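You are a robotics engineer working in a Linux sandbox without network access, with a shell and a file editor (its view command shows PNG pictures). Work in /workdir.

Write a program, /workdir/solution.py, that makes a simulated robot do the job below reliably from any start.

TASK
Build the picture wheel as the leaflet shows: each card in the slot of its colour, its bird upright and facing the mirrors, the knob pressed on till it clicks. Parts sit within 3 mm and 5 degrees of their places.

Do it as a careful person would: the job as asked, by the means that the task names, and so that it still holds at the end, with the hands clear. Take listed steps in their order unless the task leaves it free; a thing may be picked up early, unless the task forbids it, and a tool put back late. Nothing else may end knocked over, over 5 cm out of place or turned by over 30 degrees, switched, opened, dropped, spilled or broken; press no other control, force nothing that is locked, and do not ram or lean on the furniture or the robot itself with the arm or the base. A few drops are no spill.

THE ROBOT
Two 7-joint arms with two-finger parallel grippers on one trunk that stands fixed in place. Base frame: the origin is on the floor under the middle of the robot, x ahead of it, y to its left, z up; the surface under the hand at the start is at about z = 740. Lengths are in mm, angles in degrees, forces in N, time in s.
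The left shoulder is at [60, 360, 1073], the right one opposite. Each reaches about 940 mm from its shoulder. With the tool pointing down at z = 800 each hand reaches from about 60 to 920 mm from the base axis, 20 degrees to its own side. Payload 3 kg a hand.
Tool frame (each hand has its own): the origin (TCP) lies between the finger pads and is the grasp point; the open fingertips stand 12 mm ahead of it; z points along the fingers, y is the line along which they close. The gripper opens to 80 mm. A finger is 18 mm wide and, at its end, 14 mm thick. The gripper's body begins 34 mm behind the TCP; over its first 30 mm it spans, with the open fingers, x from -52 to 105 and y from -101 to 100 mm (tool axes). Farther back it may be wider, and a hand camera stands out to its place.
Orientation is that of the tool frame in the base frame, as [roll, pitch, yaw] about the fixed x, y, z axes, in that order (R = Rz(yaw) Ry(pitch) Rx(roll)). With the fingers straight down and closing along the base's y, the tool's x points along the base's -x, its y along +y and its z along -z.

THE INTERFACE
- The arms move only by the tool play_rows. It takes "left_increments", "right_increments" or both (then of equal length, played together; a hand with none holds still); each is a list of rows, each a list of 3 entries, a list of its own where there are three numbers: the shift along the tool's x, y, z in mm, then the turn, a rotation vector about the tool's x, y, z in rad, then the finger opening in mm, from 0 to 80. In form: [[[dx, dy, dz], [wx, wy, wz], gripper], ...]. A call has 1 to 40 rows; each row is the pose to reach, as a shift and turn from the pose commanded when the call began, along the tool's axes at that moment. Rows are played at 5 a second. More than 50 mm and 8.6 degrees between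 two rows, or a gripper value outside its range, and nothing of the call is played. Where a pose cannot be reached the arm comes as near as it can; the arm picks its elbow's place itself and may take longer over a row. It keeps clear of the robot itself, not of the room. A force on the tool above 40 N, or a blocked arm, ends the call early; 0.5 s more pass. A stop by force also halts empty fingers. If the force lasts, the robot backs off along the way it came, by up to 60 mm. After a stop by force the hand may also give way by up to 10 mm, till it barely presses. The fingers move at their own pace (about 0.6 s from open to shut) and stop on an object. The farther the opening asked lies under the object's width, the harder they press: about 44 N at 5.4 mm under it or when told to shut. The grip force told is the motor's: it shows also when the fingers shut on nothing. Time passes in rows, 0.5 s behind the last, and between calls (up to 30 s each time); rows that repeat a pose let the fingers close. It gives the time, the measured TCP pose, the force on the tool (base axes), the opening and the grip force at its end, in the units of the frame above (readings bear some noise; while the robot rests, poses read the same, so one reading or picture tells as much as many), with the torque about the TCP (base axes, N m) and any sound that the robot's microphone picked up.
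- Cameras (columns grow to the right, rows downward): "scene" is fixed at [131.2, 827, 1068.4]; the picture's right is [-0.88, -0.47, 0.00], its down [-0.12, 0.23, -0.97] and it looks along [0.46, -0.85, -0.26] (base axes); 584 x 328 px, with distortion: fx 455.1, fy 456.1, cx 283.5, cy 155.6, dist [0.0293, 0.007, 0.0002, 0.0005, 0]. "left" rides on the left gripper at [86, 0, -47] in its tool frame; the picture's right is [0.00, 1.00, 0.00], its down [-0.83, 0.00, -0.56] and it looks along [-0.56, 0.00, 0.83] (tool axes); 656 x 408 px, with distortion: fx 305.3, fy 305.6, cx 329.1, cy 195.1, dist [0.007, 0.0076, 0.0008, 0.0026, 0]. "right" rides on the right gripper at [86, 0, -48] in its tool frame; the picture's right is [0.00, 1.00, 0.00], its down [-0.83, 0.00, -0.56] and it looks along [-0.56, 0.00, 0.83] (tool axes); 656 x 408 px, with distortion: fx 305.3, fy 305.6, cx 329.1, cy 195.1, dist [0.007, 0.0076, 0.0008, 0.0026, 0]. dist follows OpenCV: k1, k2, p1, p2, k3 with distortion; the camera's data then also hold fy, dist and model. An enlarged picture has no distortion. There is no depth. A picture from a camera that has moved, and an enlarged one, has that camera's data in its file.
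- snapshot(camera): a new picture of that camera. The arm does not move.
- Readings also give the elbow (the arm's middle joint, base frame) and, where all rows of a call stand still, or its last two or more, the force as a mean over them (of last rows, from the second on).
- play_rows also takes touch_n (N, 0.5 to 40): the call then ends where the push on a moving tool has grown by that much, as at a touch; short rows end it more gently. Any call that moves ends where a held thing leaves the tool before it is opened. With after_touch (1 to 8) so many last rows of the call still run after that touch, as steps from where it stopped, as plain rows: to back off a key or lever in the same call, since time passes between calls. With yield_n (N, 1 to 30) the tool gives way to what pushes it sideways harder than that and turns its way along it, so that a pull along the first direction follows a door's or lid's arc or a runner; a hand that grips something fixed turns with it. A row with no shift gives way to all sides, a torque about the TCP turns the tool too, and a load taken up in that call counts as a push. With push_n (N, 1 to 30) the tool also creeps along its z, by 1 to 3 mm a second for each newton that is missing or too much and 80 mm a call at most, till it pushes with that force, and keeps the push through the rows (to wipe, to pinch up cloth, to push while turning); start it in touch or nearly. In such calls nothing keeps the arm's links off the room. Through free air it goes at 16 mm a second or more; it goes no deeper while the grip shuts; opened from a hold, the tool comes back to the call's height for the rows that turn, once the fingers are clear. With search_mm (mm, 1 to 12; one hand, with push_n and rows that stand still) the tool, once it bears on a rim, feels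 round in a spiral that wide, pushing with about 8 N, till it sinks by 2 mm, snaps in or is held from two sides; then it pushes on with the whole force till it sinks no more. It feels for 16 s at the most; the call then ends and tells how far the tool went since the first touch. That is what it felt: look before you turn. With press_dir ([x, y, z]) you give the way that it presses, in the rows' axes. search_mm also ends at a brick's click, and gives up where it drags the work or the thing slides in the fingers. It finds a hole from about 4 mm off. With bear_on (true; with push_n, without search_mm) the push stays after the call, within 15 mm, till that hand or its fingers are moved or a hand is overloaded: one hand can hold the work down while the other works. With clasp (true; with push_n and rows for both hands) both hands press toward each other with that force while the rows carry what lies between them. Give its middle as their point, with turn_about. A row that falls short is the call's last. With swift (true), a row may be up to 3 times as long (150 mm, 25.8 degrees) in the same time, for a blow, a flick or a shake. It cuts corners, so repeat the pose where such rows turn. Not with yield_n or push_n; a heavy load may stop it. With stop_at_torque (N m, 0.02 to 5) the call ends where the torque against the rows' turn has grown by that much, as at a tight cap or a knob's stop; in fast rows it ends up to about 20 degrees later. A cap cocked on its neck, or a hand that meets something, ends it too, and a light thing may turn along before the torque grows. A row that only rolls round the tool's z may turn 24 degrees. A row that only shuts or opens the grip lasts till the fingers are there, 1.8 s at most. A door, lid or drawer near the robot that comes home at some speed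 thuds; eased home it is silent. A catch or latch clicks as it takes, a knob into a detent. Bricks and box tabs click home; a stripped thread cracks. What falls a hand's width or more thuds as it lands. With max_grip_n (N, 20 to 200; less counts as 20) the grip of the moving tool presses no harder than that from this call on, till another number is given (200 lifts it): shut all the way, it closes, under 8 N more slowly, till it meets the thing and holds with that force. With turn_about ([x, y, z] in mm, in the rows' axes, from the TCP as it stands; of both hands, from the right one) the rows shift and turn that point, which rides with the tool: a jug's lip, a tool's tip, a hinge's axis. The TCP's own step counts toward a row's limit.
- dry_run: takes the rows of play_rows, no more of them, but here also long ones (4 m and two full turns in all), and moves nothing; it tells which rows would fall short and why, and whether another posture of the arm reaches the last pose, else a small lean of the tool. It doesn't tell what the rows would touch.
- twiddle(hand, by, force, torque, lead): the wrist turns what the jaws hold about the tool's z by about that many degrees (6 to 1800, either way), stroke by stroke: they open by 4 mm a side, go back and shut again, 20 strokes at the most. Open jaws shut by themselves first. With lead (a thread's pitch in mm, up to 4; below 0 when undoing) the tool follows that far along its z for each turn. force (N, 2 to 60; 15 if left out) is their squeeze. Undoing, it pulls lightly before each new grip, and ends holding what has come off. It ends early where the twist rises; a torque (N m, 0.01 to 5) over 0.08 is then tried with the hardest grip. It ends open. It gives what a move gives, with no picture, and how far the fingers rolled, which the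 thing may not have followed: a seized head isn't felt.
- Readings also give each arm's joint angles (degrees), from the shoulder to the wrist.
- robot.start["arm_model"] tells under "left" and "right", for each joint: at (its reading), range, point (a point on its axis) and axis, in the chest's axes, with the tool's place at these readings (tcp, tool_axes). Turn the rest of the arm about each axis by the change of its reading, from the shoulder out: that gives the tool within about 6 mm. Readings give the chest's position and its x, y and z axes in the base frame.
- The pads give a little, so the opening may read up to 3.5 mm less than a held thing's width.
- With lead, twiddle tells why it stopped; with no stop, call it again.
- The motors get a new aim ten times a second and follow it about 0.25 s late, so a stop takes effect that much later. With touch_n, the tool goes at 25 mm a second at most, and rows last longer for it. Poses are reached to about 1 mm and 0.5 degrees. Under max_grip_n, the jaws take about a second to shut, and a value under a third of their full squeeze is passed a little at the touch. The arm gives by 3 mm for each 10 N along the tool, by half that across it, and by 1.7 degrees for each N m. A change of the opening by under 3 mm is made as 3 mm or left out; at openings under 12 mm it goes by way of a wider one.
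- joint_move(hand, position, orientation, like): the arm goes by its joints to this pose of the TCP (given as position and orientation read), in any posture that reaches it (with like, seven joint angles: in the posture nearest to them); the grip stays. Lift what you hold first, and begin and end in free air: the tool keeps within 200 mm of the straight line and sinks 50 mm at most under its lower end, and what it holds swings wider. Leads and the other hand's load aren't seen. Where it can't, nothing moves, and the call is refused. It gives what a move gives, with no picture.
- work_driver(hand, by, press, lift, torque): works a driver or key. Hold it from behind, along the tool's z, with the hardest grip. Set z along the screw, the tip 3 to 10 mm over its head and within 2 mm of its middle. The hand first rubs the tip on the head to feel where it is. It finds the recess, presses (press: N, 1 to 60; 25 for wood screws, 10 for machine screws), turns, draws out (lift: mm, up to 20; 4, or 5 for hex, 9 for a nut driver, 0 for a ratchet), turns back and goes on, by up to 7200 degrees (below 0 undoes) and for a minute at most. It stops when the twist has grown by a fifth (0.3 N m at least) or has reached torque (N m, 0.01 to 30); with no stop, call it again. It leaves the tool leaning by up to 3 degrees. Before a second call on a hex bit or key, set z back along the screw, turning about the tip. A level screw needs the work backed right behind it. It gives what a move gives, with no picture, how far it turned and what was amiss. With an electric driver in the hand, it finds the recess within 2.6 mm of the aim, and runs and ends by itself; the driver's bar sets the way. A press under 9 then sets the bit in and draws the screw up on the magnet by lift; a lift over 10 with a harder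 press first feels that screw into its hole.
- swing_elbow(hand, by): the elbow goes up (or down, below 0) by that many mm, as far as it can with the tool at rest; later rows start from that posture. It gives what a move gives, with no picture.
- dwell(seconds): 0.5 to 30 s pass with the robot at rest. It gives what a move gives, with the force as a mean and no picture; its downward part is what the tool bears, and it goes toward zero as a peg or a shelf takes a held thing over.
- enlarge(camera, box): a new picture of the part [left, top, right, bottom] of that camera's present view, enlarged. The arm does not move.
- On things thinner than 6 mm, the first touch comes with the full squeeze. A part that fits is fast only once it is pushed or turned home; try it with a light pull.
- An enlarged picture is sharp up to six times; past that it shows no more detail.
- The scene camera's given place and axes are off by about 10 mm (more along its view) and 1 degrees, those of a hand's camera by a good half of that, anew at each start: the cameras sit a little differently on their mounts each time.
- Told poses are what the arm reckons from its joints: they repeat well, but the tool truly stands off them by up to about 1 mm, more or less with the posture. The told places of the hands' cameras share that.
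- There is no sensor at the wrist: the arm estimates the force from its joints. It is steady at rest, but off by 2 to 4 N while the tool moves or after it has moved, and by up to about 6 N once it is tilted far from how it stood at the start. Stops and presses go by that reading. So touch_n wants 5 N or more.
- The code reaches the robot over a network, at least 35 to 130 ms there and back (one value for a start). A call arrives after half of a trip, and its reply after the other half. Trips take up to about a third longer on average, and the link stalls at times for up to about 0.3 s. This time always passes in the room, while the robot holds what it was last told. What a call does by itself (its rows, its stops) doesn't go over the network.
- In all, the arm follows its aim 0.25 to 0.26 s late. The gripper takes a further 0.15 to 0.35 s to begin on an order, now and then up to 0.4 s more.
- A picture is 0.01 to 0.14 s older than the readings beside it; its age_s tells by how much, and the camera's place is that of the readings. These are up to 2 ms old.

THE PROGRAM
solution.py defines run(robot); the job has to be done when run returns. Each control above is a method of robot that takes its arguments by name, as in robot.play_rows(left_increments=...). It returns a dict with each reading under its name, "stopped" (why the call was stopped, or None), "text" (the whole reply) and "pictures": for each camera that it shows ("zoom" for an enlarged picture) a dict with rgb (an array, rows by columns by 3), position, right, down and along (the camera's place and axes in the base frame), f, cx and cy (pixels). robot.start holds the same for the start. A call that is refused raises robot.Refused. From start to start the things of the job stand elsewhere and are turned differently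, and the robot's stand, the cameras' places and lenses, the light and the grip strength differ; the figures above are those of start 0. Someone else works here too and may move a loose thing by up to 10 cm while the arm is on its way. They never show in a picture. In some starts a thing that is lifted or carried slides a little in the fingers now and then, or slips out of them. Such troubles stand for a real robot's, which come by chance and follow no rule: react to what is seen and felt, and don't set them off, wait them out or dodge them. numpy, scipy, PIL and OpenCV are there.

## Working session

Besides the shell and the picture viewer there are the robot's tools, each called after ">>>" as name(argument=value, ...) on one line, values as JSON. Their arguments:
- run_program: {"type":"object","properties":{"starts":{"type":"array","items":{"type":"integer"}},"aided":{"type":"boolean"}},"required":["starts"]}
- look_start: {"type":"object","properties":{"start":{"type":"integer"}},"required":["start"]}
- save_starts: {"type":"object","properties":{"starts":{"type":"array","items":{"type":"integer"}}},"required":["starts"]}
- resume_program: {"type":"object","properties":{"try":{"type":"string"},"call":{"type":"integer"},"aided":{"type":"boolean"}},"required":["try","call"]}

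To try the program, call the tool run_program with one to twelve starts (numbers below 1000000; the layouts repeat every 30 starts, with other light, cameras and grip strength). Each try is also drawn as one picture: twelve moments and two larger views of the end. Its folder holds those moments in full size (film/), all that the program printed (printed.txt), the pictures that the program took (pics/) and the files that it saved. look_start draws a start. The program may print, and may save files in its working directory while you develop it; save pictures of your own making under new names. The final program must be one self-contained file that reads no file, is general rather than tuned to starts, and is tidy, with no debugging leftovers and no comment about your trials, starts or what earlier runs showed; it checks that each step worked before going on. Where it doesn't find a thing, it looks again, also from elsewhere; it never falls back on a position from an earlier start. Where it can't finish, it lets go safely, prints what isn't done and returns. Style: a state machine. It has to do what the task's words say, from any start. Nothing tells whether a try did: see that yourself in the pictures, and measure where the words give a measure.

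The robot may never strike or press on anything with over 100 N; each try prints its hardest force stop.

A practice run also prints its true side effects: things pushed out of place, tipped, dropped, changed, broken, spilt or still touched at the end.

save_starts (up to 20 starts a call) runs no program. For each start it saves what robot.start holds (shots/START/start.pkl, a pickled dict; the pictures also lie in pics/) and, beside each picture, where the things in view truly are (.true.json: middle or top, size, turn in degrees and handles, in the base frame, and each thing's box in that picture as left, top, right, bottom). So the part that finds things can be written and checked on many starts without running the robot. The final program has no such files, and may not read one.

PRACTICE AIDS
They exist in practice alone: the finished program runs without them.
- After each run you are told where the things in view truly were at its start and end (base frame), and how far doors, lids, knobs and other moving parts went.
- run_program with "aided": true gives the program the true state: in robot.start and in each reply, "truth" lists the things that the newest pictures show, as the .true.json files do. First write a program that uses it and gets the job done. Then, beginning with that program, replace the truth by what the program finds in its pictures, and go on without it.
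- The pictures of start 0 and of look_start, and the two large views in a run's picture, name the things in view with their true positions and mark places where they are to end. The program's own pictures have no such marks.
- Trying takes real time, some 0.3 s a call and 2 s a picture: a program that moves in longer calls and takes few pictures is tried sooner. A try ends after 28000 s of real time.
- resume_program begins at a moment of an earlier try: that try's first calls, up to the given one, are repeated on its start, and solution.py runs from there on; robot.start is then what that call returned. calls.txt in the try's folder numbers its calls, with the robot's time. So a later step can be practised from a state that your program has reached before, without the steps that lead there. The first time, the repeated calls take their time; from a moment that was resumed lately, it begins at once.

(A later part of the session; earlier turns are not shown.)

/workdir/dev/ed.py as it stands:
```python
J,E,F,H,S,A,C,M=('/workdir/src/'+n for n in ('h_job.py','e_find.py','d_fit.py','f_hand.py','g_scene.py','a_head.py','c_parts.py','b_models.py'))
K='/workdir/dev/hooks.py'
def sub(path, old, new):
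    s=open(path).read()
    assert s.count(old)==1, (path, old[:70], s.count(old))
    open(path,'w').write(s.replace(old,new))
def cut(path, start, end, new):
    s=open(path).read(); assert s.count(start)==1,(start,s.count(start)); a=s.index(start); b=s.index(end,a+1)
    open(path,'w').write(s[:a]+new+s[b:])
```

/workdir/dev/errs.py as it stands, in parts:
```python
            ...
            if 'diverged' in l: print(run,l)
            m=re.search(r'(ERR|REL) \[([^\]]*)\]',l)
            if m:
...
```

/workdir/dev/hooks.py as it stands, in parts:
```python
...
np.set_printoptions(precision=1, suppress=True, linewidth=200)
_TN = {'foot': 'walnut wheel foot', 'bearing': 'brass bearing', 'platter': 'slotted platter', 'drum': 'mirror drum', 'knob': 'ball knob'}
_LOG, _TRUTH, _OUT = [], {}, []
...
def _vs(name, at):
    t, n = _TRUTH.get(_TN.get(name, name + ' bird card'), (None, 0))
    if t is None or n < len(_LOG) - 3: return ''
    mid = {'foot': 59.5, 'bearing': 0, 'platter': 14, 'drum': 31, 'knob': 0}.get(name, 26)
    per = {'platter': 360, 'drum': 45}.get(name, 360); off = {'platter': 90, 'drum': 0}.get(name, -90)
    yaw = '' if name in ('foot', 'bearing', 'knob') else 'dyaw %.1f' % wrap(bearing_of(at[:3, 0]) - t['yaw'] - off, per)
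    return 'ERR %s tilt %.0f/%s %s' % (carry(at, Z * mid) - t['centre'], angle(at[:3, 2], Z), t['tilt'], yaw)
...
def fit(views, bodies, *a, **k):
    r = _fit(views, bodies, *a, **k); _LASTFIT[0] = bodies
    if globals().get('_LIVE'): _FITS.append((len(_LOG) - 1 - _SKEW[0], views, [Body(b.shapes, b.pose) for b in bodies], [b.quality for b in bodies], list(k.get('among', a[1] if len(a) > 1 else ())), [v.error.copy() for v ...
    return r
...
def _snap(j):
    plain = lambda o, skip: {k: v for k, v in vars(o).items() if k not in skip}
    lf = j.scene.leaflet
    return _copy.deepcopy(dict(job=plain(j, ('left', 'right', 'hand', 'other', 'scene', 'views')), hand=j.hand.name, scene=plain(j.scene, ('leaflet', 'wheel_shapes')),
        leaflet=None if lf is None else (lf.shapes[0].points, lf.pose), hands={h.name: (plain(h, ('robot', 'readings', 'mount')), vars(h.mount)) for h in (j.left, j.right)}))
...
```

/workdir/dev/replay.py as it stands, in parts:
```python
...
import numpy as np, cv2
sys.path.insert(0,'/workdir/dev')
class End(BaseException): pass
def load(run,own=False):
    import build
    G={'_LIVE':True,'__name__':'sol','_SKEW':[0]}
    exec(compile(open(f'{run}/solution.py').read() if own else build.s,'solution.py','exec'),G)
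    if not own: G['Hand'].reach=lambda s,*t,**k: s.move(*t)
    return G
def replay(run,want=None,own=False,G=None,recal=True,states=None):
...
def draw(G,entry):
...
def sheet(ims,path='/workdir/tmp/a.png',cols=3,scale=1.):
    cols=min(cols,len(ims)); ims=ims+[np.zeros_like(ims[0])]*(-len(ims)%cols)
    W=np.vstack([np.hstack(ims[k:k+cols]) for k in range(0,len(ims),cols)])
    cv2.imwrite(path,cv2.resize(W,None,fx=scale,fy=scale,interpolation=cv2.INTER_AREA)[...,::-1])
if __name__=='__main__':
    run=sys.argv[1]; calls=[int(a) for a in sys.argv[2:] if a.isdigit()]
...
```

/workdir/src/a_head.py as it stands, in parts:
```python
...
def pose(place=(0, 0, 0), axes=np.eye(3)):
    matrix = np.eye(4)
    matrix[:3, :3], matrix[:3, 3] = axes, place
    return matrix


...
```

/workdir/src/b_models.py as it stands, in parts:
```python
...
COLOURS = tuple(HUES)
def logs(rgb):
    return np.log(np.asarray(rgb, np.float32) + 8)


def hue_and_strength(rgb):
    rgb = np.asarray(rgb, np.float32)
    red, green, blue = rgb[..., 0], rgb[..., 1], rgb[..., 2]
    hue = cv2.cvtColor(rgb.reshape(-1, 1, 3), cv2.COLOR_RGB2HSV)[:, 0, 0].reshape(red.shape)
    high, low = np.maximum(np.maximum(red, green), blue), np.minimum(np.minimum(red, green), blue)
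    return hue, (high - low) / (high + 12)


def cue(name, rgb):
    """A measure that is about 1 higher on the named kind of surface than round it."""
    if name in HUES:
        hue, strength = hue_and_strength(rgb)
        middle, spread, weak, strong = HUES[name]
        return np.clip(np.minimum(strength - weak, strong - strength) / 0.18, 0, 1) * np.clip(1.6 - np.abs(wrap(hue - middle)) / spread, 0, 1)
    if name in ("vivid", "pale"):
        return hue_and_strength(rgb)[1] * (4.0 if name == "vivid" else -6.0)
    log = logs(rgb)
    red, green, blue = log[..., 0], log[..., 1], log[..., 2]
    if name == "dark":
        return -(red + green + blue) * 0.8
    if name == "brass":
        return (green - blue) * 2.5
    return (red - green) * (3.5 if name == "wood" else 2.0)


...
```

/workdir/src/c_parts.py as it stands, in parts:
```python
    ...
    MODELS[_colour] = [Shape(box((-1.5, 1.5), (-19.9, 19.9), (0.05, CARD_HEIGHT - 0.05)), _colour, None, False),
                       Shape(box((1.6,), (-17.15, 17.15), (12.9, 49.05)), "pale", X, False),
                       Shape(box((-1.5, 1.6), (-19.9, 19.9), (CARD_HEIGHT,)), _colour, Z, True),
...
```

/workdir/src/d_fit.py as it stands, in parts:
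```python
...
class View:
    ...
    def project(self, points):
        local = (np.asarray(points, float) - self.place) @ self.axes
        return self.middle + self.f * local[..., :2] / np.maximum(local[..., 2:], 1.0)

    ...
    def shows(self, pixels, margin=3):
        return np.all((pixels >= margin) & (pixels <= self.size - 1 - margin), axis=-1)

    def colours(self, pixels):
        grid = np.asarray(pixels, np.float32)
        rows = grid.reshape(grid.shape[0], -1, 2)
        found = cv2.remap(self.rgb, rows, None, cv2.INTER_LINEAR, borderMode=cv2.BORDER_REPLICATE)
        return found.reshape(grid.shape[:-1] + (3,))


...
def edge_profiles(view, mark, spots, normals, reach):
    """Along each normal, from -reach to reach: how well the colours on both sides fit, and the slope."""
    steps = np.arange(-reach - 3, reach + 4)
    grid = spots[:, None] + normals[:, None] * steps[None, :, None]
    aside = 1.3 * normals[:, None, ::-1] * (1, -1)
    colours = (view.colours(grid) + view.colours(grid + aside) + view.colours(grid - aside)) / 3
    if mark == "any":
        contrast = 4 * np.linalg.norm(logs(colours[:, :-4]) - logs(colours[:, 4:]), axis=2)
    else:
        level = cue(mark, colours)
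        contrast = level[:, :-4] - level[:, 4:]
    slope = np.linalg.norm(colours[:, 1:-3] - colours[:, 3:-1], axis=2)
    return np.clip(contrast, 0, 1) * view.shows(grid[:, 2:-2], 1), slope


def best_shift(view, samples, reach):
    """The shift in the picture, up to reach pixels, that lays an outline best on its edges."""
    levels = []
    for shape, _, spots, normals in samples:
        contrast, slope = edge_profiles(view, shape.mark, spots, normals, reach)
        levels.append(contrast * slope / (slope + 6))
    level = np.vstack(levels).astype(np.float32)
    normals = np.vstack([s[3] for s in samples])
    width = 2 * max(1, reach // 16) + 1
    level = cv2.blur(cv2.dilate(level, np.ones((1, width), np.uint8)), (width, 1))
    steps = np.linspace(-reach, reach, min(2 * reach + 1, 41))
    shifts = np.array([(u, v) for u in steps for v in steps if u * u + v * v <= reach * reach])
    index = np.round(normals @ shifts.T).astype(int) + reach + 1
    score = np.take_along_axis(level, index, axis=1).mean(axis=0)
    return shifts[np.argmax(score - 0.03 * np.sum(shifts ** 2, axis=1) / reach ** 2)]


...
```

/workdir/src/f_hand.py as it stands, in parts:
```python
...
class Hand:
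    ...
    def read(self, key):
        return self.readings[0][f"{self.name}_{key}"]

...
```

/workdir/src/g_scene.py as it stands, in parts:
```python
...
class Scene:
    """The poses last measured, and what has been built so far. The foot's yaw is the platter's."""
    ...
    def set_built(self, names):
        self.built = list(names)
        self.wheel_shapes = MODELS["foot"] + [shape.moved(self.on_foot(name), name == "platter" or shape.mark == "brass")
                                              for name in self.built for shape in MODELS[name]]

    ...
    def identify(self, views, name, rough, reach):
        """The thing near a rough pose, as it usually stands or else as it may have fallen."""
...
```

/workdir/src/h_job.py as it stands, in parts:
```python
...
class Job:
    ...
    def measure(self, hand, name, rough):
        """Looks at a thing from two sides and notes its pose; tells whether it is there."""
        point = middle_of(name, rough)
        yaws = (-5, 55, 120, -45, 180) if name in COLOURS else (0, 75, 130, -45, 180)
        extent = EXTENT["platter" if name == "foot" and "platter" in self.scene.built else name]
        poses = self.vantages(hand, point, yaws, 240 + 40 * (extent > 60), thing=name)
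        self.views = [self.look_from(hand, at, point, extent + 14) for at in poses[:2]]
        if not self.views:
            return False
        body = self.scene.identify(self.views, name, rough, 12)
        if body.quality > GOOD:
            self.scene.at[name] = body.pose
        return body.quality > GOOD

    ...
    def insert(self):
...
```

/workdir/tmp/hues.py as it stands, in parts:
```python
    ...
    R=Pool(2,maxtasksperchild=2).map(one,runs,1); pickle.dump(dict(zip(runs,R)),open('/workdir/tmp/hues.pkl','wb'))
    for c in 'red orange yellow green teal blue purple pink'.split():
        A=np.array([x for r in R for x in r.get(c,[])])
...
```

View /workdir/tmp/a.png

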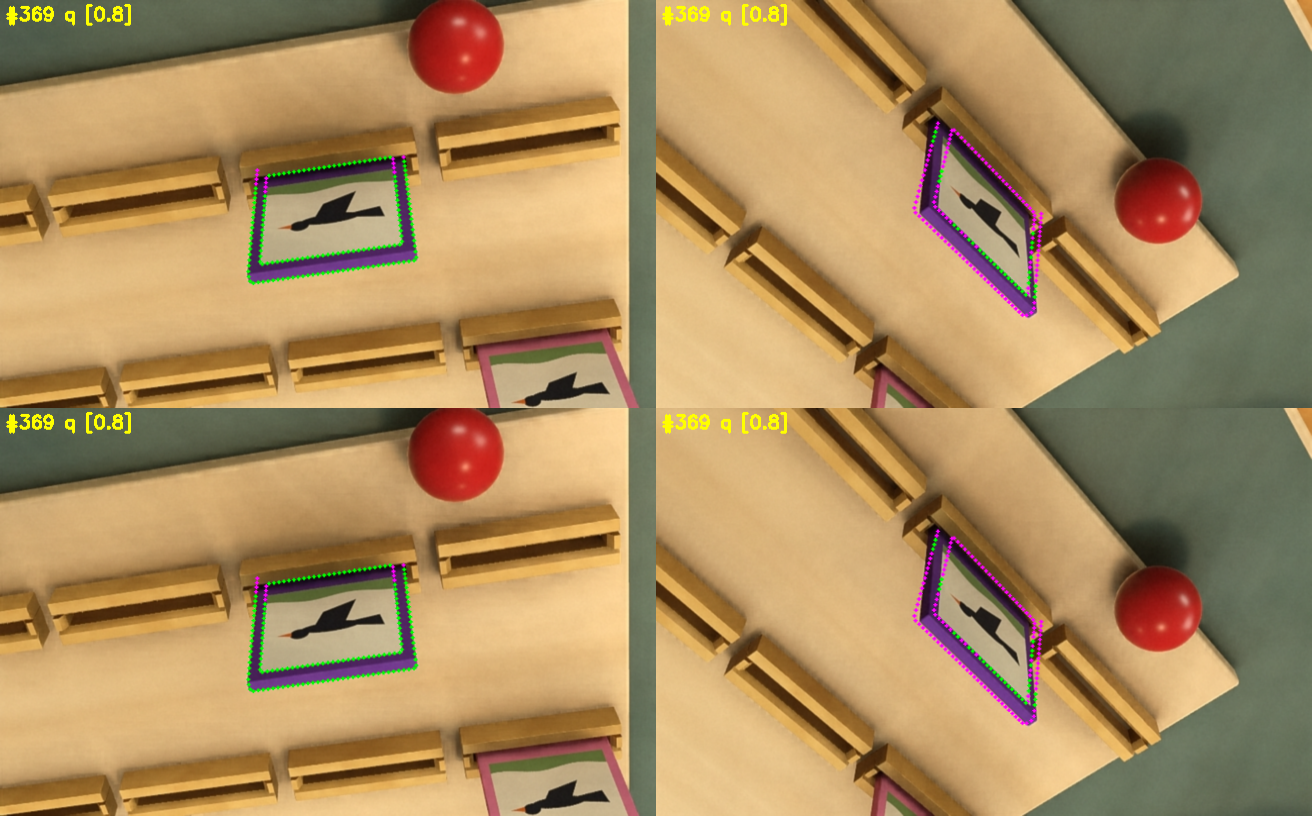

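```bash
cd /workdir && grep -H -E "measure (red|orange|yellow|green|teal|blue|purple|pink) True" runs/02[45]*/trace.txt runs/03[023]*/trace.txt | python -c "
import sys,re,numpy as np
R=[]
for l in sys.stdin:
    m=re.search(r'runs/(\S+)/trace.txt: +measure (\w+).*ERR \[([^\]]*)\] tilt (\d+)/(\d+).* q ([\d.]+)',l)
    if m and int(m.group(5))<12: R.append((m.group(1),m.group(2),np.array(m.group(3).split(),float),int(m.group(4)),int(m.group(5)),float(m.group(6))))
print(len(R),np.percentile([r[5] for r in R],[0,1,5,10,25,50]))
print(np.bincount([abs(r[3]-r[4]) for r in R]))
for r in R:
    if abs(r[3]-r[4])>1 or r[5]<.8: print(r)
"; grep -n "def recognise" -A12 src/g_scene.py | head -5
```

```text
353 [0.2    0.5608 0.756  0.79   0.93   0.97  ]
[101 219  12  15   1   1   2   2]
('024_start11', 'pink', array([1.3, 0.1, 3.1]), 3, 0, 0.78)
('024_start12', 'pink', array([ 1.8, -0.2,  2.2]), 3, 0, 0.79)
('024_start19', 'pink', array([0.1, 0.5, 2.6]), 2, 0, 0.73)
('024_start26', 'pink', array([0.4, 0.5, 2. ]), 2, 0, 0.79)
('024_start5', 'pink', array([ 0.9, -1. ,  1.7]), 3, 0, 0.79)
('024_start6', 'blue', array([1.3, 0.5, 1.2]), 2, 0, 0.77)
('024_start6', 'pink', array([0.4, 0.2, 2.2]), 3, 0, 0.78)
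('024_start7', 'pink', array([0.3, 0.3, 2.5]), 3, 0, 0.77)
('025_start1', 'pink', array([ 1.7,  1.1, -0. ]), 4, 0, 0.79)
('025_start10', 'blue', array([ 0.5,  0.6, -0.6]), 1, 0, 0.78)
('025_start10', 'purple', array([-2.6, -0.1,  0.2]), 7, 0, 0.83)
('025_start10', 'pink', array([ 0.2,  0. , -0.7]), 3, 5, 0.71)
('025_start13', 'teal', array([0.9, 0.5, 0.9]), 1, 0, 0.76)
('025_start13', 'blue', array([-1. ,  0.2, -1. ]), 6, 0, 0.68)
('025_start13', 'purple', array([-0.8,  1.2, -1.1]), 1, 4, 0.7)
('025_start13', 'pink', array([0.4, 0.9, 1.5]), 2, 0, 0.68)
('025_start16', 'blue', array([ 1. ,  1.1, -0.8]), 0, 0, 0.79)
('025_start16', 'pink', array([-0.4,  1. ,  2.2]), 3, 0, 0.67)
('025_start17', 'blue', array([-0.3,  0.8,  1. ]), 1, 0, 0.75)
('025_start17', 'pink', array([0.2, 0.3, 2.8]), 3, 0, 0.77)
('025_start20', 'blue', array([ 0.6, -0.3, -0.3]), 1, 0, 0.75)
('025_start20', 'purple', array([0.7, 0.2, 0.7]), 2, 0, 0.69)
('025_start20', 'pink', array([ 0.7, -0.2,  1.1]), 2, 0, 0.67)
('025_start21', 'pink', array([0.6, 0.1, 2.6]), 2, 0, 0.77)
('025_start27', 'pink', array([0.4, 0.9, 1.1]), 3, 0, 0.74)
('030_start29', 'pink', array([-0.9,  0.3,  0.1]), 1, 0, 0.76)
('032_start69', 'teal', array([-0.9,  0.2, -0.1]), 1, 0, 0.78)
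('032_start69', 'blue', array([-3.8, -1. , -0.2]), 5, 0, 0.2)
('032_start69', 'blue', array([ 0.3, -0.1, -1. ]), 5, 8, 0.53)
('032_start69', 'purple', array([-0.5, -0.2, -0.2]), 6, 8, 0.51)
('032_start69', 'pink', array([-0.5, -0.4, -0.5]), 6, 8, 0.76)
('032_start74', 'pink', array([0.7, 0.4, 2.9]), 1, 0, 0.54)
('032_start79', 'teal', array([1.3, 0.5, 0.6]), 2, 0, 0.75)
('032_start79', 'blue', array([-1.8,  1. , -1.7]), 6, 0, 0.7)
('032_start79', 'pink', array([0.2, 1.1, 0.6]), 7, 8, 0.77)
('032_start87', 'teal', array([ 1.5,  0.4, -0.8]), 2, 0, 0.92)
('033_start102', 'blue', array([-0.5, -0.1, -1. ]), 5, 8, 0.81)
('033_start102', 'purple', array([-1.5, -0.1, -1.6]), 7, 0, 0.77)
('033_start102', 'pink', array([-0.3, -1.1, -0.2]), 5, 8, 0.83)
('033_start95', 'blue', array([-0.1, -0.1, -0.2]), 1, 0, 0.79)
('033_start95', 'purple', array([0.3, 0.4, 1.8]), 3, 0, 0.58)
('033_start95', 'pink', array([ 0.1, -0.4,  2. ]), 3, 0, 0.81)
('033_start96', 'pink', array([0.4, 0. , 1.7]), 3, 0, 0.8)
85:    def recognise(self, views, name, bodies, reach):
86-        """The best fit of any of these bodies to the views."""
87-        among = self.bodies(but=name)
88-        best = max((fit(views, [body], reach, among, rounds=4) for body in bodies), key=lambda body: body.quality ** 2 * body.support)
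89-        fit(views, [best], 1.5, among, loose=0.4, rounds=4)
```

```bash
cd /workdir && cat > dev/mkset.py <<'EOF'
"""mkset.py RUNS.. : stores the arguments of Scene.identify for standing cards, with the truth, in tmp/set/*.pkl"""
import sys,io,contextlib,glob,pickle,os,copy,numpy as np
sys.path.insert(0,'/workdir/dev'); runs=sys.argv[1:]; sys.argv=sys.argv[:1]
import replay
from multiprocessing import Pool
os.makedirs('/workdir/tmp/set',exist_ok=True)
def one(run):
    G=replay.load(run); k=[0]
    def ident(s,views,name,rough,reach):
        t,n=G['_TRUTH'].get(name+' bird card',(None,0))
        if name in G['COLOURS'] and t and t['tilt']<12 and np.linalg.norm(rough[:2,3]-t['centre'][:2])<15:
            V=[dict(vars(v),rgb=None,mount=vars(v.mount),hidden=[]) for v in views]
            for d,v in zip(V,views): d['rgb']=v.rgb.astype(np.float16)
            sc={a:b for a,b in vars(s).items() if a not in('leaflet','wheel_shapes')}
            pickle.dump(dict(views=V,scene=sc,name=name,rough=rough,truth=t,foot=G['_TRUTH']['walnut wheel foot'][0]['centre']),open('/workdir/tmp/set/%s_%s_%d.pkl'%(os.path.basename(run),name,len(G['_LOG'])),'wb'))
        raise replay.End
    G['Scene'].identify=ident
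    with contextlib.redirect_stdout(io.StringIO()): replay.replay(run,G=G,states=('locate',),recal=False)
if __name__=='__main__': Pool(2,maxtasksperchild=1).map(one,runs,1)
EOF
df -h /workdir | tail -1; time timeout 550 python dev/mkset.py $(ls -d /workdir/runs/025_* /workdir/runs/032_* /workdir/runs/033_*); ls tmp/set | wc -l; du -sh tmp/set
```

```text
/dev/vda        252G  5.7G   76G   8% /
232
719M	tmp/setmultiprocessing.pool.RemoteTraceback: 
"""
Traceback (most recent call last):
  File "/workdir/dev/mkset.py", line 18, in one
    with contextlib.redirect_stdout(io.StringIO()): replay.replay(run,G=G,states=('locate',),recal=False)
                                                    ~~~~~~~~~~~~~^^^^^^^^^^^^^^^^^^^^^^^^^^^^^^^^^^^^^^^^
  File "/workdir/dev/replay.py", line 54, in replay
    try: getattr(j,state)()
         ~~~~~~~~~~~~~~~~^^
  File "solution.py", line 1920, in g
    try: return f(s)
                ~^^^
  File "solution.py", line 1320, in locate
    self.find(self.hand, name)
    ~~~~~~~~~^^^^^^^^^^^^^^^^^
  File "solution.py", line 1221, in find
    if last is not None and self.measure(hand, name, last):
                            ~~~~~~~~~~~~^^^^^^^^^^^^^^^^^^
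  File "solution.py", line 1871, in g
    r = f(s, *a, **k); after(s, r, *a, **k); return r
                       ~~~~~^^^^^^^^^^^^^^^
  File "solution.py", line 1873, in <lambda>
    _wrap(Job, 'measure', lambda s, r, hand, name, rough: _say('  measure', name, r, s.scene.at[name][:3, 3] if r else rough[:3, 3], _vs(name, s.scene.at[name]) if r else '', 'q %.2f' % _LASTFIT[0][0].quality))
                                                                                                                                                                                          ~~~~~~~~~~~^^^
TypeError: 'NoneType' object is not subscriptable
"""

The above exception was the direct cause of the following exception:

Traceback (most recent call last):
  File "/workdir/dev/mkset.py", line 19, in <module>
    if __name__=='__main__': Pool(2,maxtasksperchild=1).map(one,runs,1)
                             ~~~~~~~~~~~~~~~~~~~~~~~~~~~~~~^^^^^^^^^^^^
TypeError: 'NoneType' object is not subscriptable

real	1m28.752s
user	2m48.226s
sys	0m4.973s
```

```bash
cd /workdir && cat > dev/tset.py <<'EOF'
"""tset.py [pattern] [draw] : Scene.identify on the stored card views"""
import sys,glob,pickle,os,numpy as np,time
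sys.path.insert(0,'/workdir/dev'); A=sys.argv[1:]; sys.argv=sys.argv[:1]
import replay
from multiprocessing import Pool
G=replay.load(None); G['_LIVE']='draw' in A
def case(f):
    d=pickle.load(open(f,'rb')); V=[]
    for x in d['views']:
        v=G['View'].__new__(G['View']); vars(v).update(x); v.rgb=v.rgb.astype(np.float32); m=G['Mount'].__new__(G['Mount']); vars(m).update(x['mount']); v.mount=m; V.append(v)
    s=G['Scene'](); vars(s).update(d['scene']); s.set_built(s.built)
    return d,V,s
def one(f):
    d,V,s=case(f); t0=time.process_time()
    b=s.identify(V,d['name'],d['rough'],12); t=d['truth']
    return os.path.basename(f)[:-4],G['carry'](b.pose,G['Z']*26)-t['centre'],G['angle'](b.pose[:3,2],G['Z']),t['tilt'],b.quality,time.process_time()-t0
if __name__=='__main__':
    fs=sorted(glob.glob('/workdir/tmp/set/*%s*.pkl'%(A[0] if A else '')))
    if 'draw' in A:
        ims=[]
        for f in fs: print(one(f)); print([(np.round(e[3][0],2),round(G['angle'](e[2][0].pose[:3,2],G['Z']),1)) for e in G['_FITS']][:12]); ims+=replay.draw(G,G['_FITS'][-1]); G['_FITS'].clear()
        replay.sheet(ims,cols=2); sys.exit()
    R=Pool(2).map(one,fs,4)
    print(len(R),'q',np.percentile([r[4] for r in R],[0,1,5,10,25,50]).round(2),'lean err',np.bincount([int(abs(r[2]-r[3])) for r in R]),'cpu %.2f'%np.mean([r[5] for r in R]),'rms',np.sqrt(np.mean([r[1]**2 for r in R],0)).round(2))
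    for r in R:
        if abs(r[2]-r[3])>2 or r[4]<.75: print(r[0],r[1].round(1),'%.1f/%d q %.2f'%r[2:5])
EOF
time python dev/tset.py
```

```text
232 q [0.  0.6 0.8 0.8 0.9 1. ] lean err [195  20   6   7   0   1   3] cpu 0.24 rms [0.7 0.7 0.8]
025_start10_purple_311 [-0.8 -1.1 -0.4] 0.0/0 q 0.00
025_start10_purple_336 [-2.6 -0.1  0.2] 6.8/0 q 0.88
025_start13_blue_268 [-0.9  0.7 -1.1] 6.1/0 q 0.70
025_start13_pink_327 [1.1 0.8 0.4] 3.2/0 q 0.81
025_start13_purple_293 [-0.8  1.2 -1.1] 1.3/4 q 0.71
025_start16_pink_314 [0.8 1.  1.7] 3.2/0 q 0.68
025_start1_pink_302 [0.5 1.7 2.1] 3.4/0 q 0.79
025_start20_blue_294 [-0.4 -0.6 -0.9] 3.8/0 q 0.71
025_start20_purple_329 [0.8 0.2 0.5] 1.6/0 q 0.73
032_start62_pink_337 [0.5 0.7 2.2] 2.7/0 q 0.80
032_start69_blue_310 [-3.9 -0.9 -0.2] 5.2/0 q 0.54
032_start69_blue_323 [ 0.4 -0.2 -0.9] 4.3/8 q 0.61
032_start69_purple_348 [-0.5 -0.2 -0.3] 6.0/8 q 0.61
032_start79_blue_267 [-1.9  1.  -1.7] 6.3/0 q 0.71
032_start79_teal_227 [1.3 0.5 0.6] 2.0/0 q 0.74
032_start87_teal_224 [ 1.5  0.4 -0.8] 2.1/0 q 0.92
033_start95_pink_333 [ 0.1 -0.4  2.1] 2.6/0 q 0.81
033_start95_purple_310 [0.3 0.4 1.8] 3.1/0 q 0.70
033_start96_pink_322 [0.4 0.  1.7] 3.2/0 q 0.80
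real	0m29.897s
user	0m58.353s
sys	0m0.275s
```

```bash
cd /workdir && mkdir -p tmp/keep && python - <<'EOF'
import sys; sys.path.insert(0,'dev'); sys.argv=['x','draw']
import tset,replay,glob,numpy as np
G=tset.G; ims=[]
for p in ('025_start13_blue_268','032_start62_pink_337','032_start69_blue_310','033_start96_pink_322'):
    f='tmp/set/%s.pkl'%p; print(tset.one(f)); print([(float(np.round(e[3][0],2)),round(G['angle'](e[2][0].pose[:3,2],G['Z']),1)) for e in G['_FITS']][:8]); ims+=replay.draw(G,G['_FITS'][3]); G['_FITS'].clear()
replay.sheet(ims,cols=2,scale=.9)
EOF
```

```text
('025_start13_blue_268', array([-0.9,  0.7, -1.1]), 6.141167768774153, 0, np.float64(0.6952380952380952), 4.773657607)
[(0.66, 3.3), (0.66, 3.2), (0.68, 5.9), (0.7, 6.1), (0.12, 40.4), (0.33, 58.0), (0.01, 53.8), (0.0, 90.0)]
('032_start62_pink_337', array([0.5, 0.7, 2.2]), 2.6562796507286546, 0, np.float64(0.802013422818792), 0.11397708400000006)
[(0.8, 2.6), (0.8, 2.6), (0.8, 2.6), (0.8, 2.7)]
('032_start69_blue_310', array([-3.9, -0.9, -0.2]), 5.215248225392893, 0, np.float64(0.5391849529780565), 4.427472561000001)
[(0.42, 4.5), (0.25, 4.9), (0.41, 4.5), (0.54, 5.2), (0.18, 41.4), (0.2, 59.0), (0.12, 54.0), (0.0, 90.0)]
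('033_start96_pink_322', array([0.4, 0. , 1.7]), 3.187737087638172, 0, np.float64(0.7972972972972973), 0.10909111200000154)
[(0.79, 3.1), (0.79, 3.0), (0.78, 3.1), (0.8, 3.2)]
```

View /workdir/tmp/a.png

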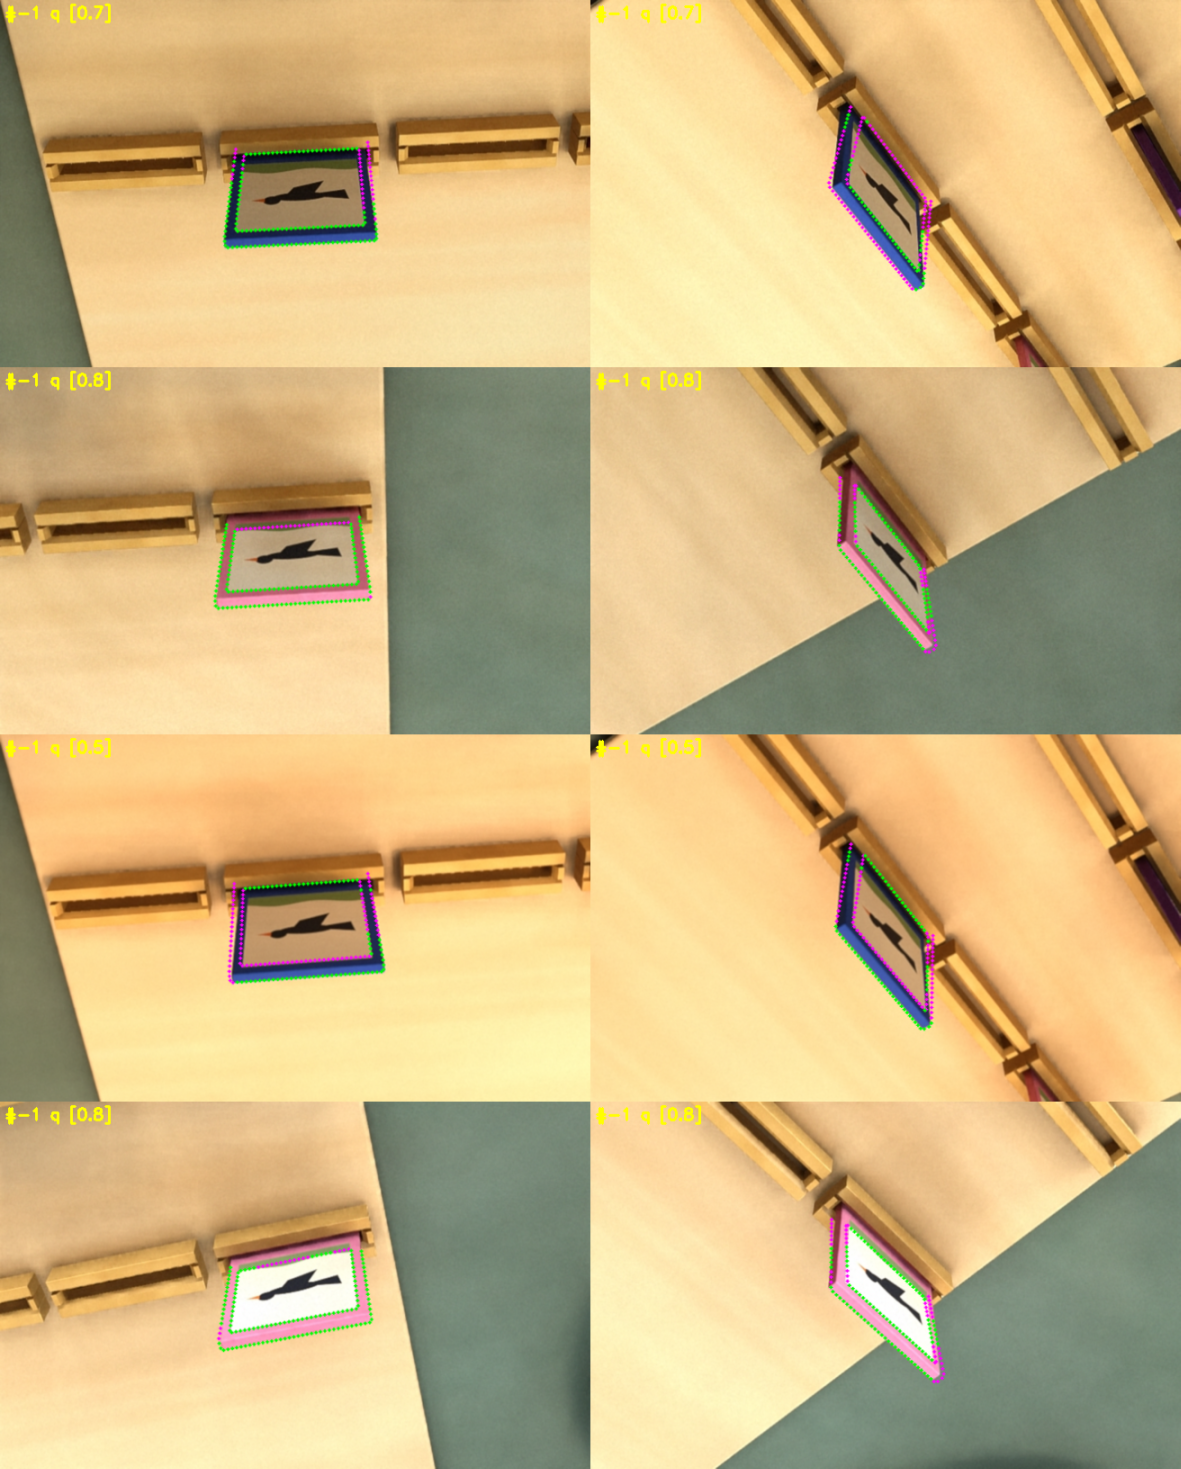

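```bash
cd /workdir && grep -n '"pale"' src/*.py && cp -r src tmp/src_a && python - <<'EOF'
import sys; sys.path.insert(0,'dev')
from ed import *
sub(M,'''    if name in ("vivid", "pale"):
        return hue_and_strength(rgb)[1] * (4.0 if name == "vivid" else -6.0)
''','''    if name.startswith("not "):
        return -cue(name[4:], rgb)
    if name == "vivid":
        return hue_and_strength(rgb)[1] * 4.0
''')
sub(C,'"pale", X, False)','"not " + _colour, X, False)')
EOF
python dev/tset.py
```

```text
src/b_models.py:28:    if name in ("vivid", "pale"):
src/c_parts.py:27:                       Shape(box((1.6,), (-17.15, 17.15), (12.9, 49.05)), "pale", X, False),
232 q [0.  0.6 0.8 0.8 0.9 1. ] lean err [228   4] cpu 0.21 rms [0.6 0.6 0.7]
025_start10_purple_311 [-0.8 -1.1 -0.4] 0.0/0 q 0.00
025_start13_blue_268 [ 0.8  0.2 -0.3] 0.7/0 q 0.75
025_start13_purple_293 [-0.2  0.7 -0.1] 2.9/4 q 0.67
025_start16_pink_314 [-0.   0.9  0.2] 0.4/0 q 0.73
032_start69_blue_310 [-1.4 -0.4 -1.2] 0.8/0 q 0.59
032_start69_purple_348 [-1.3 -0.5 -1.2] 9.0/8 q 0.63
032_start69_teal_263 [-0.8  0.1 -1.8] 0.7/0 q 0.75
```

```bash
cd /workdir && cat > tmp/dr.py <<'EOF'
import sys; sys.path.insert(0,'dev'); P=sys.argv[1:]; sys.argv=['x','draw']
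import tset,replay,glob,numpy as np
G=tset.G; ims=[]
for p in P:
    f='tmp/set/%s.pkl'%p; print(tset.one(f)); e=G['_FITS'][3]; ims+=replay.draw(G,e); b=e[2][0]
    for v in e[1]:
        pts=G['carry'](b.pose,[(1.6,18.5,30),(1.6,-18.5,30),(1.6,0,50.5),(0,0,52),(1.6,0,44),(0,20,30),(0,-20,30)]); c=v.colours(v.project(pts)); h,s=G['hue_and_strength'](c)
        print('  ',[(c[i].round().astype(int).tolist(),int(h[i]),round(float(s[i]),2)) for i in range(len(c))])
    G['_FITS'].clear()
replay.sheet(ims,cols=2,scale=.9)
EOF
python tmp/dr.py 032_start69_blue_310 032_start69_purple_348 025_start16_pink_314 025_start13_purple_293
```

```text
('032_start69_blue_310', array([-1.4, -0.4, -1.2]), 0.7539976909504568, 0, np.float64(0.5901639344262295), 5.2362962500000005)
   [([31, 38, 72], 229, 0.49), ([34, 42, 78], 229, 0.48), ([31, 37, 74], 230, 0.5), ([64, 89, 174], 226, 0.59), ([194, 153, 108], 31, 0.42), ([144, 121, 96], 31, 0.31), ([169, 144, 118], 30, 0.28)]
   [([36, 42, 75], 230, 0.45), ([73, 55, 56], 358, 0.21), ([42, 44, 77], 235, 0.4), ([67, 91, 175], 226, 0.58), ([203, 162, 116], 31, 0.4), ([28, 28, 42], 238, 0.27), ([127, 105, 96], 17, 0.23)]
('032_start69_purple_348', array([-1.3, -0.5, -1.2]), 8.974756418022663, 8, np.float64(0.6303030303030303), 4.958795956)
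   [([65, 26, 67], 296, 0.52), ([73, 29, 74], 299, 0.52), ([59, 25, 64], 291, 0.52), ([145, 69, 154], 293, 0.51), ([166, 141, 108], 34, 0.33), ([155, 116, 91], 22, 0.38), ([173, 127, 109], 16, 0.35)]
   [([81, 34, 84], 296, 0.51), ([85, 39, 71], 318, 0.47), ([70, 31, 77], 291, 0.51), ([157, 75, 168], 292, 0.52), ([189, 163, 127], 34, 0.31), ([61, 22, 35], 340, 0.54), ([76, 33, 73], 303, 0.48)]
('025_start16_pink_314', array([-0. ,  0.9,  0.2]), 0.43393458367849086, 0, np.float64(0.734375), 0.12903468000000018)
   [([189, 94, 105], 352, 0.47), ([187, 94, 109], 350, 0.47), ([189, 95, 112], 349, 0.47), ([254, 190, 226], 326, 0.24), ([201, 181, 145], 38, 0.26), ([234, 182, 145], 24, 0.36), ([213, 151, 139], 9, 0.33)]
   [([234, 182, 156], 20, 0.32), ([160, 173, 152], 97, 0.11), ([230, 164, 154], 7, 0.31), ([255, 214, 254], 300, 0.15), ([247, 223, 184], 37, 0.24), ([172, 77, 80], 357, 0.52), ([208, 152, 143], 7, 0.29)]
('025_start13_purple_293', array([-0.2,  0.7, -0.1]), 2.940877918765108, 4, np.float64(0.668), 4.84599394)
   [([55, 23, 57], 296, 0.49), ([59, 25, 60], 297, 0.49), ([52, 23, 62], 285, 0.53), ([135, 69, 158], 284, 0.52), ([148, 131, 101], 38, 0.29), ([99, 67, 60], 10, 0.35), ([149, 114, 97], 19, 0.32)]
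   [([115, 92, 83], 18, 0.25), ([178, 126, 58], 34, 0.63), ([112, 89, 88], 2, 0.19), ([130, 66, 155], 283, 0.53), ([153, 135, 101], 39, 0.31), ([44, 16, 35], 318, 0.5), ([67, 37, 38], 357, 0.38)]
```

View /workdir/tmp/a.png

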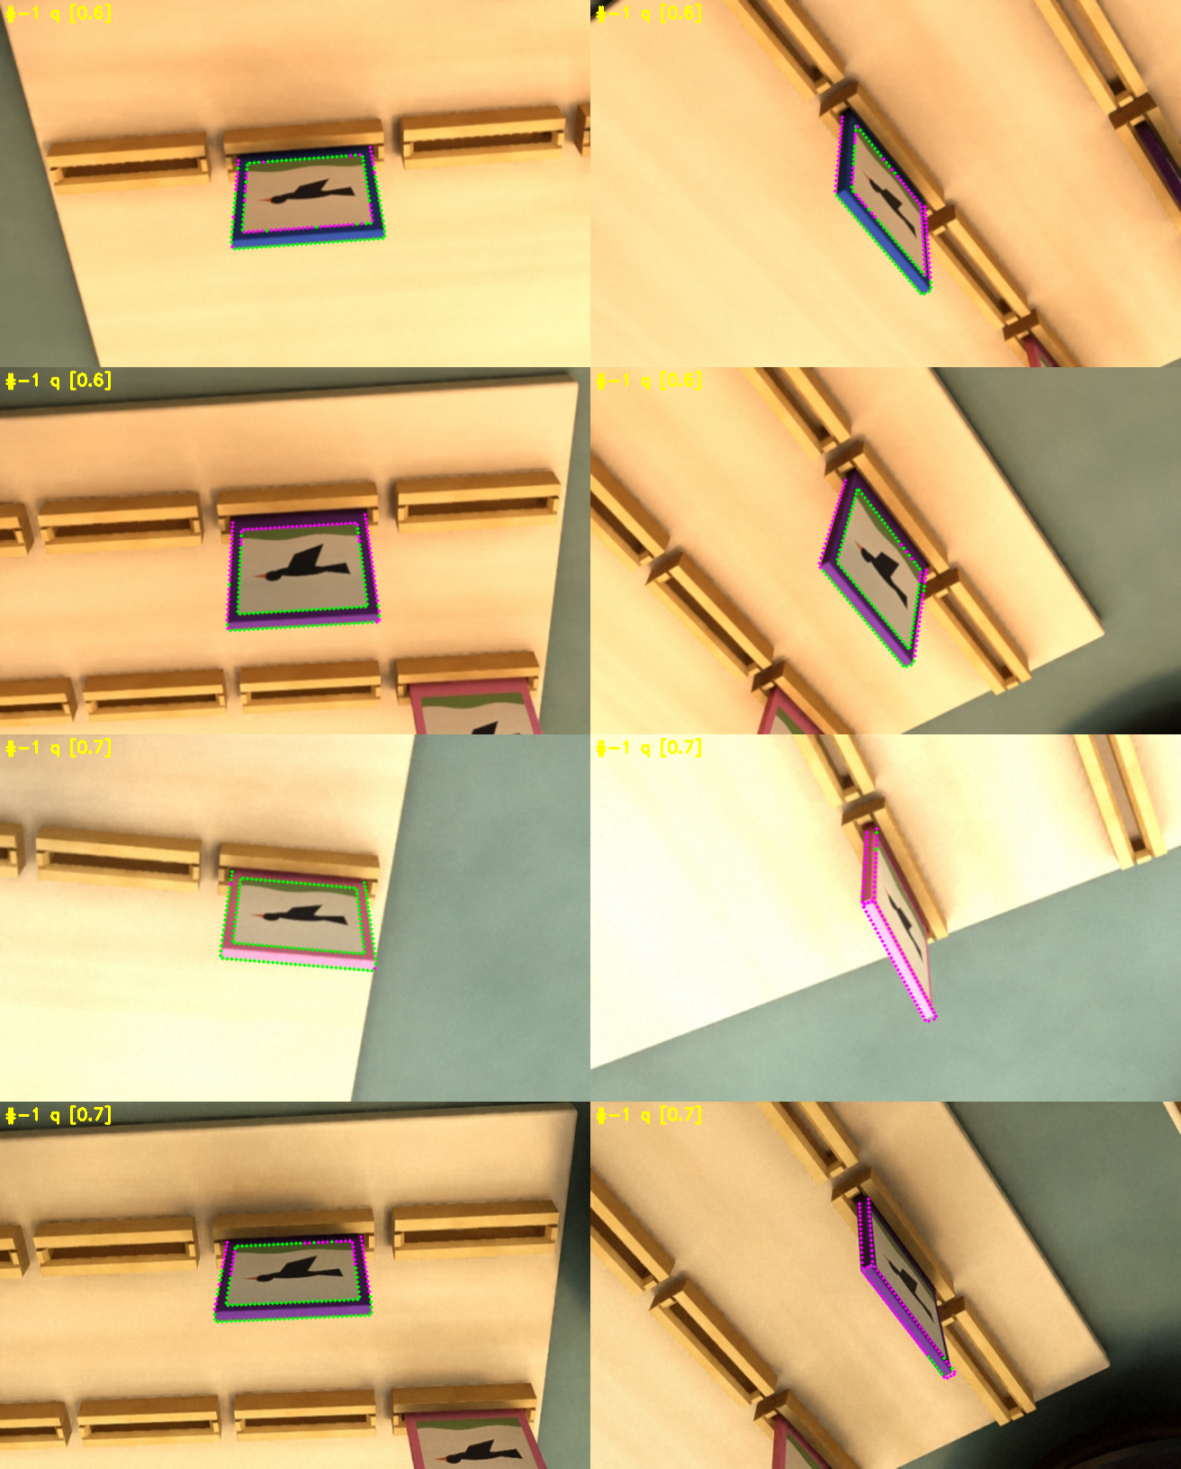

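```bash
cd /workdir && python - <<'EOF'
import sys; sys.path.insert(0,'dev')
from ed import *
cut(F,'    steps = np.arange(-reach - 3, reach + 4)','def best_shift','''    steps = np.arange(-reach - 5, reach + 6)
    grid = spots[:, None] + normals[:, None] * steps[None, :, None]
    aside = 1.3 * normals[:, None, ::-1] * (1, -1)
    colours = (view.colours(grid) + view.colours(grid + aside) + view.colours(grid - aside)) / 3
    if mark == "any":
        contrast = 4 * np.linalg.norm(logs(colours[:, 2:-6]) - logs(colours[:, 6:-2]), axis=2)
    else:
        level = cue(mark, colours)
        contrast = level[:, 2:-6] - level[:, 6:-2]
        if mark.endswith(COLOURS):  # glare from a bright ground washes out the colour next to the edge
            contrast = np.maximum(contrast, 0.7 * (level[:, :-8] - level[:, 8:]))
    slope = np.linalg.norm(colours[:, 3:-5] - colours[:, 5:-3], axis=2)
    return np.clip(contrast, 0, 1) * view.shows(grid[:, 4:-4], 1), slope


''')
sub(J,'yaws = (-5, 55, 120, -45, 180) if name in COLOURS','yaws = (-8, 46, 120, -45, 180) if name in COLOURS')
EOF
sed -n '/^def edge_profiles/,/^def best_shift/p' src/d_fit.py | tail -8; python dev/tset.py
```

```text
        contrast = level[:, 2:-6] - level[:, 6:-2]
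        if mark.endswith(COLOURS):  # glare from a bright ground washes out the colour next to the edge
            contrast = np.maximum(contrast, 0.7 * (level[:, :-8] - level[:, 8:]))
    slope = np.linalg.norm(colours[:, 3:-5] - colours[:, 5:-3], axis=2)
    return np.clip(contrast, 0, 1) * view.shows(grid[:, 4:-4], 1), slope


def best_shift(view, samples, reach):
232 q [0.  0.8 0.9 0.9 0.9 1. ] lean err [227   5] cpu 0.14 rms [0.6 0.6 0.7]
025_start10_purple_311 [-0.8 -1.1 -0.4] 0.0/0 q 0.00
025_start13_purple_293 [ 0.2  0.5 -0.2] 3.0/4 q 0.74
025_start16_pink_314 [0.  0.8 0.2] 0.4/0 q 0.73
```

```bash
cd /workdir && sed -i "s/    if globals().get('_LIVE'): _FITS.append/    if globals().get('_LIVE') and not __import__('os').environ.get('NOFITS'): _FITS.append/" dev/hooks.py && cat > dev/cmp.py <<'EOF'
"""cmp.py RUNS : replays with the present code; error and quality statistics, and the odd ones out"""
import sys,io,contextlib,re,os,numpy as np
os.environ['NOFITS']='1'; sys.path.insert(0,'/workdir/dev'); runs=sys.argv[1:]; sys.argv=sys.argv[:1]
import replay
from multiprocessing import Pool
CARDS='red orange yellow green teal blue purple pink'.split()
def one(run):
    b=io.StringIO()
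    with contextlib.redirect_stdout(b):
        try: replay.replay('/workdir/runs/'+run,recal=False)
        except Exception as e: print('EXC',repr(e))
    open('/workdir/tmp/replay_%s.txt'%run,'w').write(b.getvalue())
    return b.getvalue()
def stats(outs):
    T={}
    for run,o in zip(runs,outs):
        cur=st=''
        for l in o.split('\n'):
            if l.startswith('['): st,cur=l[1:].split()[:2]; cur=cur.strip(']')
            m=re.search(r'(ERR|REL) \[([^\]]*)\]',l); q=re.search(r' q \[?([\d.]+)',l)
            if m and q:
                w=l.split(); name=w[1] if w[0]=='measure' else w[2] if w[0]=='at' else cur
                if name in CARDS: T.setdefault((st,w[0]),[]).append([float(x) for x in m.group(2).split()]+[float(q.group(1))])
    for k,v in sorted(T.items()):
        v=np.array(v); print(k,len(v),'rms',np.sqrt((v[:,:3]**2).mean(0)).round(2),'max',np.abs(v[:,:3]).max(0),'q',np.percentile(v[:,3],[0,2,10,50]).round(2))
if __name__=='__main__':
    outs=Pool(2,maxtasksperchild=1).map(one,runs,1)
    print('then'); stats([open('/workdir/runs/%s/trace.txt'%r).read() for r in runs]); print('now'); stats(outs)
    for run,o in zip(runs,outs):
        for l in o.split('\n'):
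            if 'EXC' in l or 'TROUBLE' in l: print(run,l[:120])
EOF
time timeout 570 python dev/cmp.py 032_start69 032_start74 032_start86 032_start79 033_start91 033_start101 033_start102 033_start95 2>&1 | grep -v "nowhere\|slipped"
```

```text
then
('aim', 'load') 66 rms [0.59 0.63 0.49] max [1.3 1.6 1.3] q [0.79 0.82 0.86 0.93]
('check', 'at') 74 rms [0.61 0.83 0.69] max [1.5 1.9 1.2] q [0.67 0.7  0.75 0.88]
('hand_over', 'load') 5 rms [0.66 1.4  0.35] max [1.1 2.1 0.7] q [0.87 0.88 0.91 0.98]
('inspect_card', 'load') 7 rms [0.97 1.02 0.73] max [1.4 2.  1.2] q [0.91 0.91 0.91 0.94]
('locate', 'measure') 74 rms [0.78 0.64 1.02] max [3.8 1.4 2.9] q [0.2  0.52 0.76 0.96]
('review', 'at') 224 rms [0.69 0.8  0.81] max [1.7 1.8 2.1] q [0.45 0.47 0.67 0.81]
now
('aim', 'load') 66 rms [0.59 0.63 0.5 ] max [1.3 1.6 1.3] q [0.79 0.81 0.86 0.94]
('check', 'at') 74 rms [0.6  0.82 0.68] max [1.5 1.7 1.2] q [0.65 0.67 0.77 0.9 ]
('hand_over', 'load') 5 rms [0.66 1.39 0.39] max [1.1 2.1 0.8] q [0.86 0.87 0.91 0.98]
('inspect_card', 'load') 7 rms [0.99 1.   0.73] max [1.5 2.  1.2] q [0.93 0.93 0.93 0.96]
('locate', 'measure') 74 rms [0.62 0.61 0.96] max [1.5 1.4 1.9] q [0.68 0.8  0.89 0.98]
('review', 'at') 224 rms [0.68 0.79 0.82] max [1.6 1.7 1.7] q [0.59 0.64 0.73 0.8 ]
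032_start69   TROUBLE the bearing is not where it was #64 q [0.32]
032_start69   TROUBLE the fingers met something on their way to the pink #376 q [0.74]
032_start69   TROUBLE the fingers met something on their way to the knob #444 q [1.0]
032_start74   TROUBLE the fingers met something on their way to the pink #332 q [0.91]
032_start74   TROUBLE the pink did not go in #342 q [0.98, 0.87]
032_start86   TROUBLE the fingers met something on their way to the green #193 q [0.76]
032_start79   TROUBLE the fingers met something on their way to the knob #380 q [0.84]
033_start91   TROUBLE the bearing is not on the wheel #55 q [0.24]
033_start91   TROUBLE the fingers met something on their way to the purple #447 q [0.89]
033_start91   TROUBLE the knob is not on the wheel #546 q [0.11]
033_start101   TROUBLE the fingers met something on their way to the orange #137 q [0.83]
033_start101   TROUBLE the fingers met something on their way to the yellow #185 q [0.83]
033_start101   TROUBLE the knob is not on the wheel #469 q [0.1]
033_start102   TROUBLE the fingers met something on their way to the red #169 q [0.72]
033_start102   TROUBLE the fingers met something on their way to the pink #399 q [0.66]
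033_start95   TROUBLE the fingers met something on their way to the purple #316 q [0.71]
033_start95   TROUBLE the knob is not on the wheel #458 q [0.13]
real	7m23.212s
user	14m31.062s
sys	0m3.386s
```

```bash
cd /workdir; cat dev/moved.py; python dev/moved.py 032 | cut -c1-220; python dev/moved.py 033 | cut -c1-220
```

```text
"""moved.py NNN..: things that moved while no hand was near them, slides and slip-outs"""
import sys,glob,pickle,json,numpy as np
for n in sys.argv[1:]:
  for d in sorted(glob.glob(f'/workdir/runs/{n}_start*'),key=lambda x:int(x.split('start')[-1])):
    L=pickle.load(open(d+'/rec.pkl','rb')); first={}; near=set(); out=[]
    for i,(m,kw,r) in enumerate(L):
        if not isinstance(r,dict): continue
        for t in r.get('truth') or []:
            c=np.array(t['centre']); k=t['name']; first.setdefault(k,c)
            if 'left_position' in r and min(np.linalg.norm(c-r[h+'_position']) for h in ('left','right'))<35 and 'foot' not in k: near.add(k)
            if k not in near and np.linalg.norm(c-first[k])>12: out.append(f'#{i} {k} {first[k]}->{c}'); near.add(k)
        if 'left the tool' in r.get('text',''): out.append(f'#{i} SLIP {r["left_position" if "left_increments" in kw else "right_position"]}')
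    if out: print(d.split('/')[-1],*out)
032_start64 #106 mirror drum [ 549. -187.  779.]->[ 513. -264.  779.]
032_start68 #372 SLIP [473.0, -118.5, 935.7] #393 SLIP [505.8, -99.6, 909.8]
032_start69 #316 SLIP [462.7, -242.1, 820.2]
032_start74 #168 SLIP [683.6, -301.2, 821.6]
033_start91 #229 SLIP [630.7, -173.8, 919.7] #311 SLIP [592.4, -104.2, 919.5]
033_start102 #244 SLIP [570.1, -129.7, 820.5] #329 SLIP [644.5, -159.3, 919.7] #374 ball knob [ 539. -149.  759.]->[ 390. -217.  132.]
```

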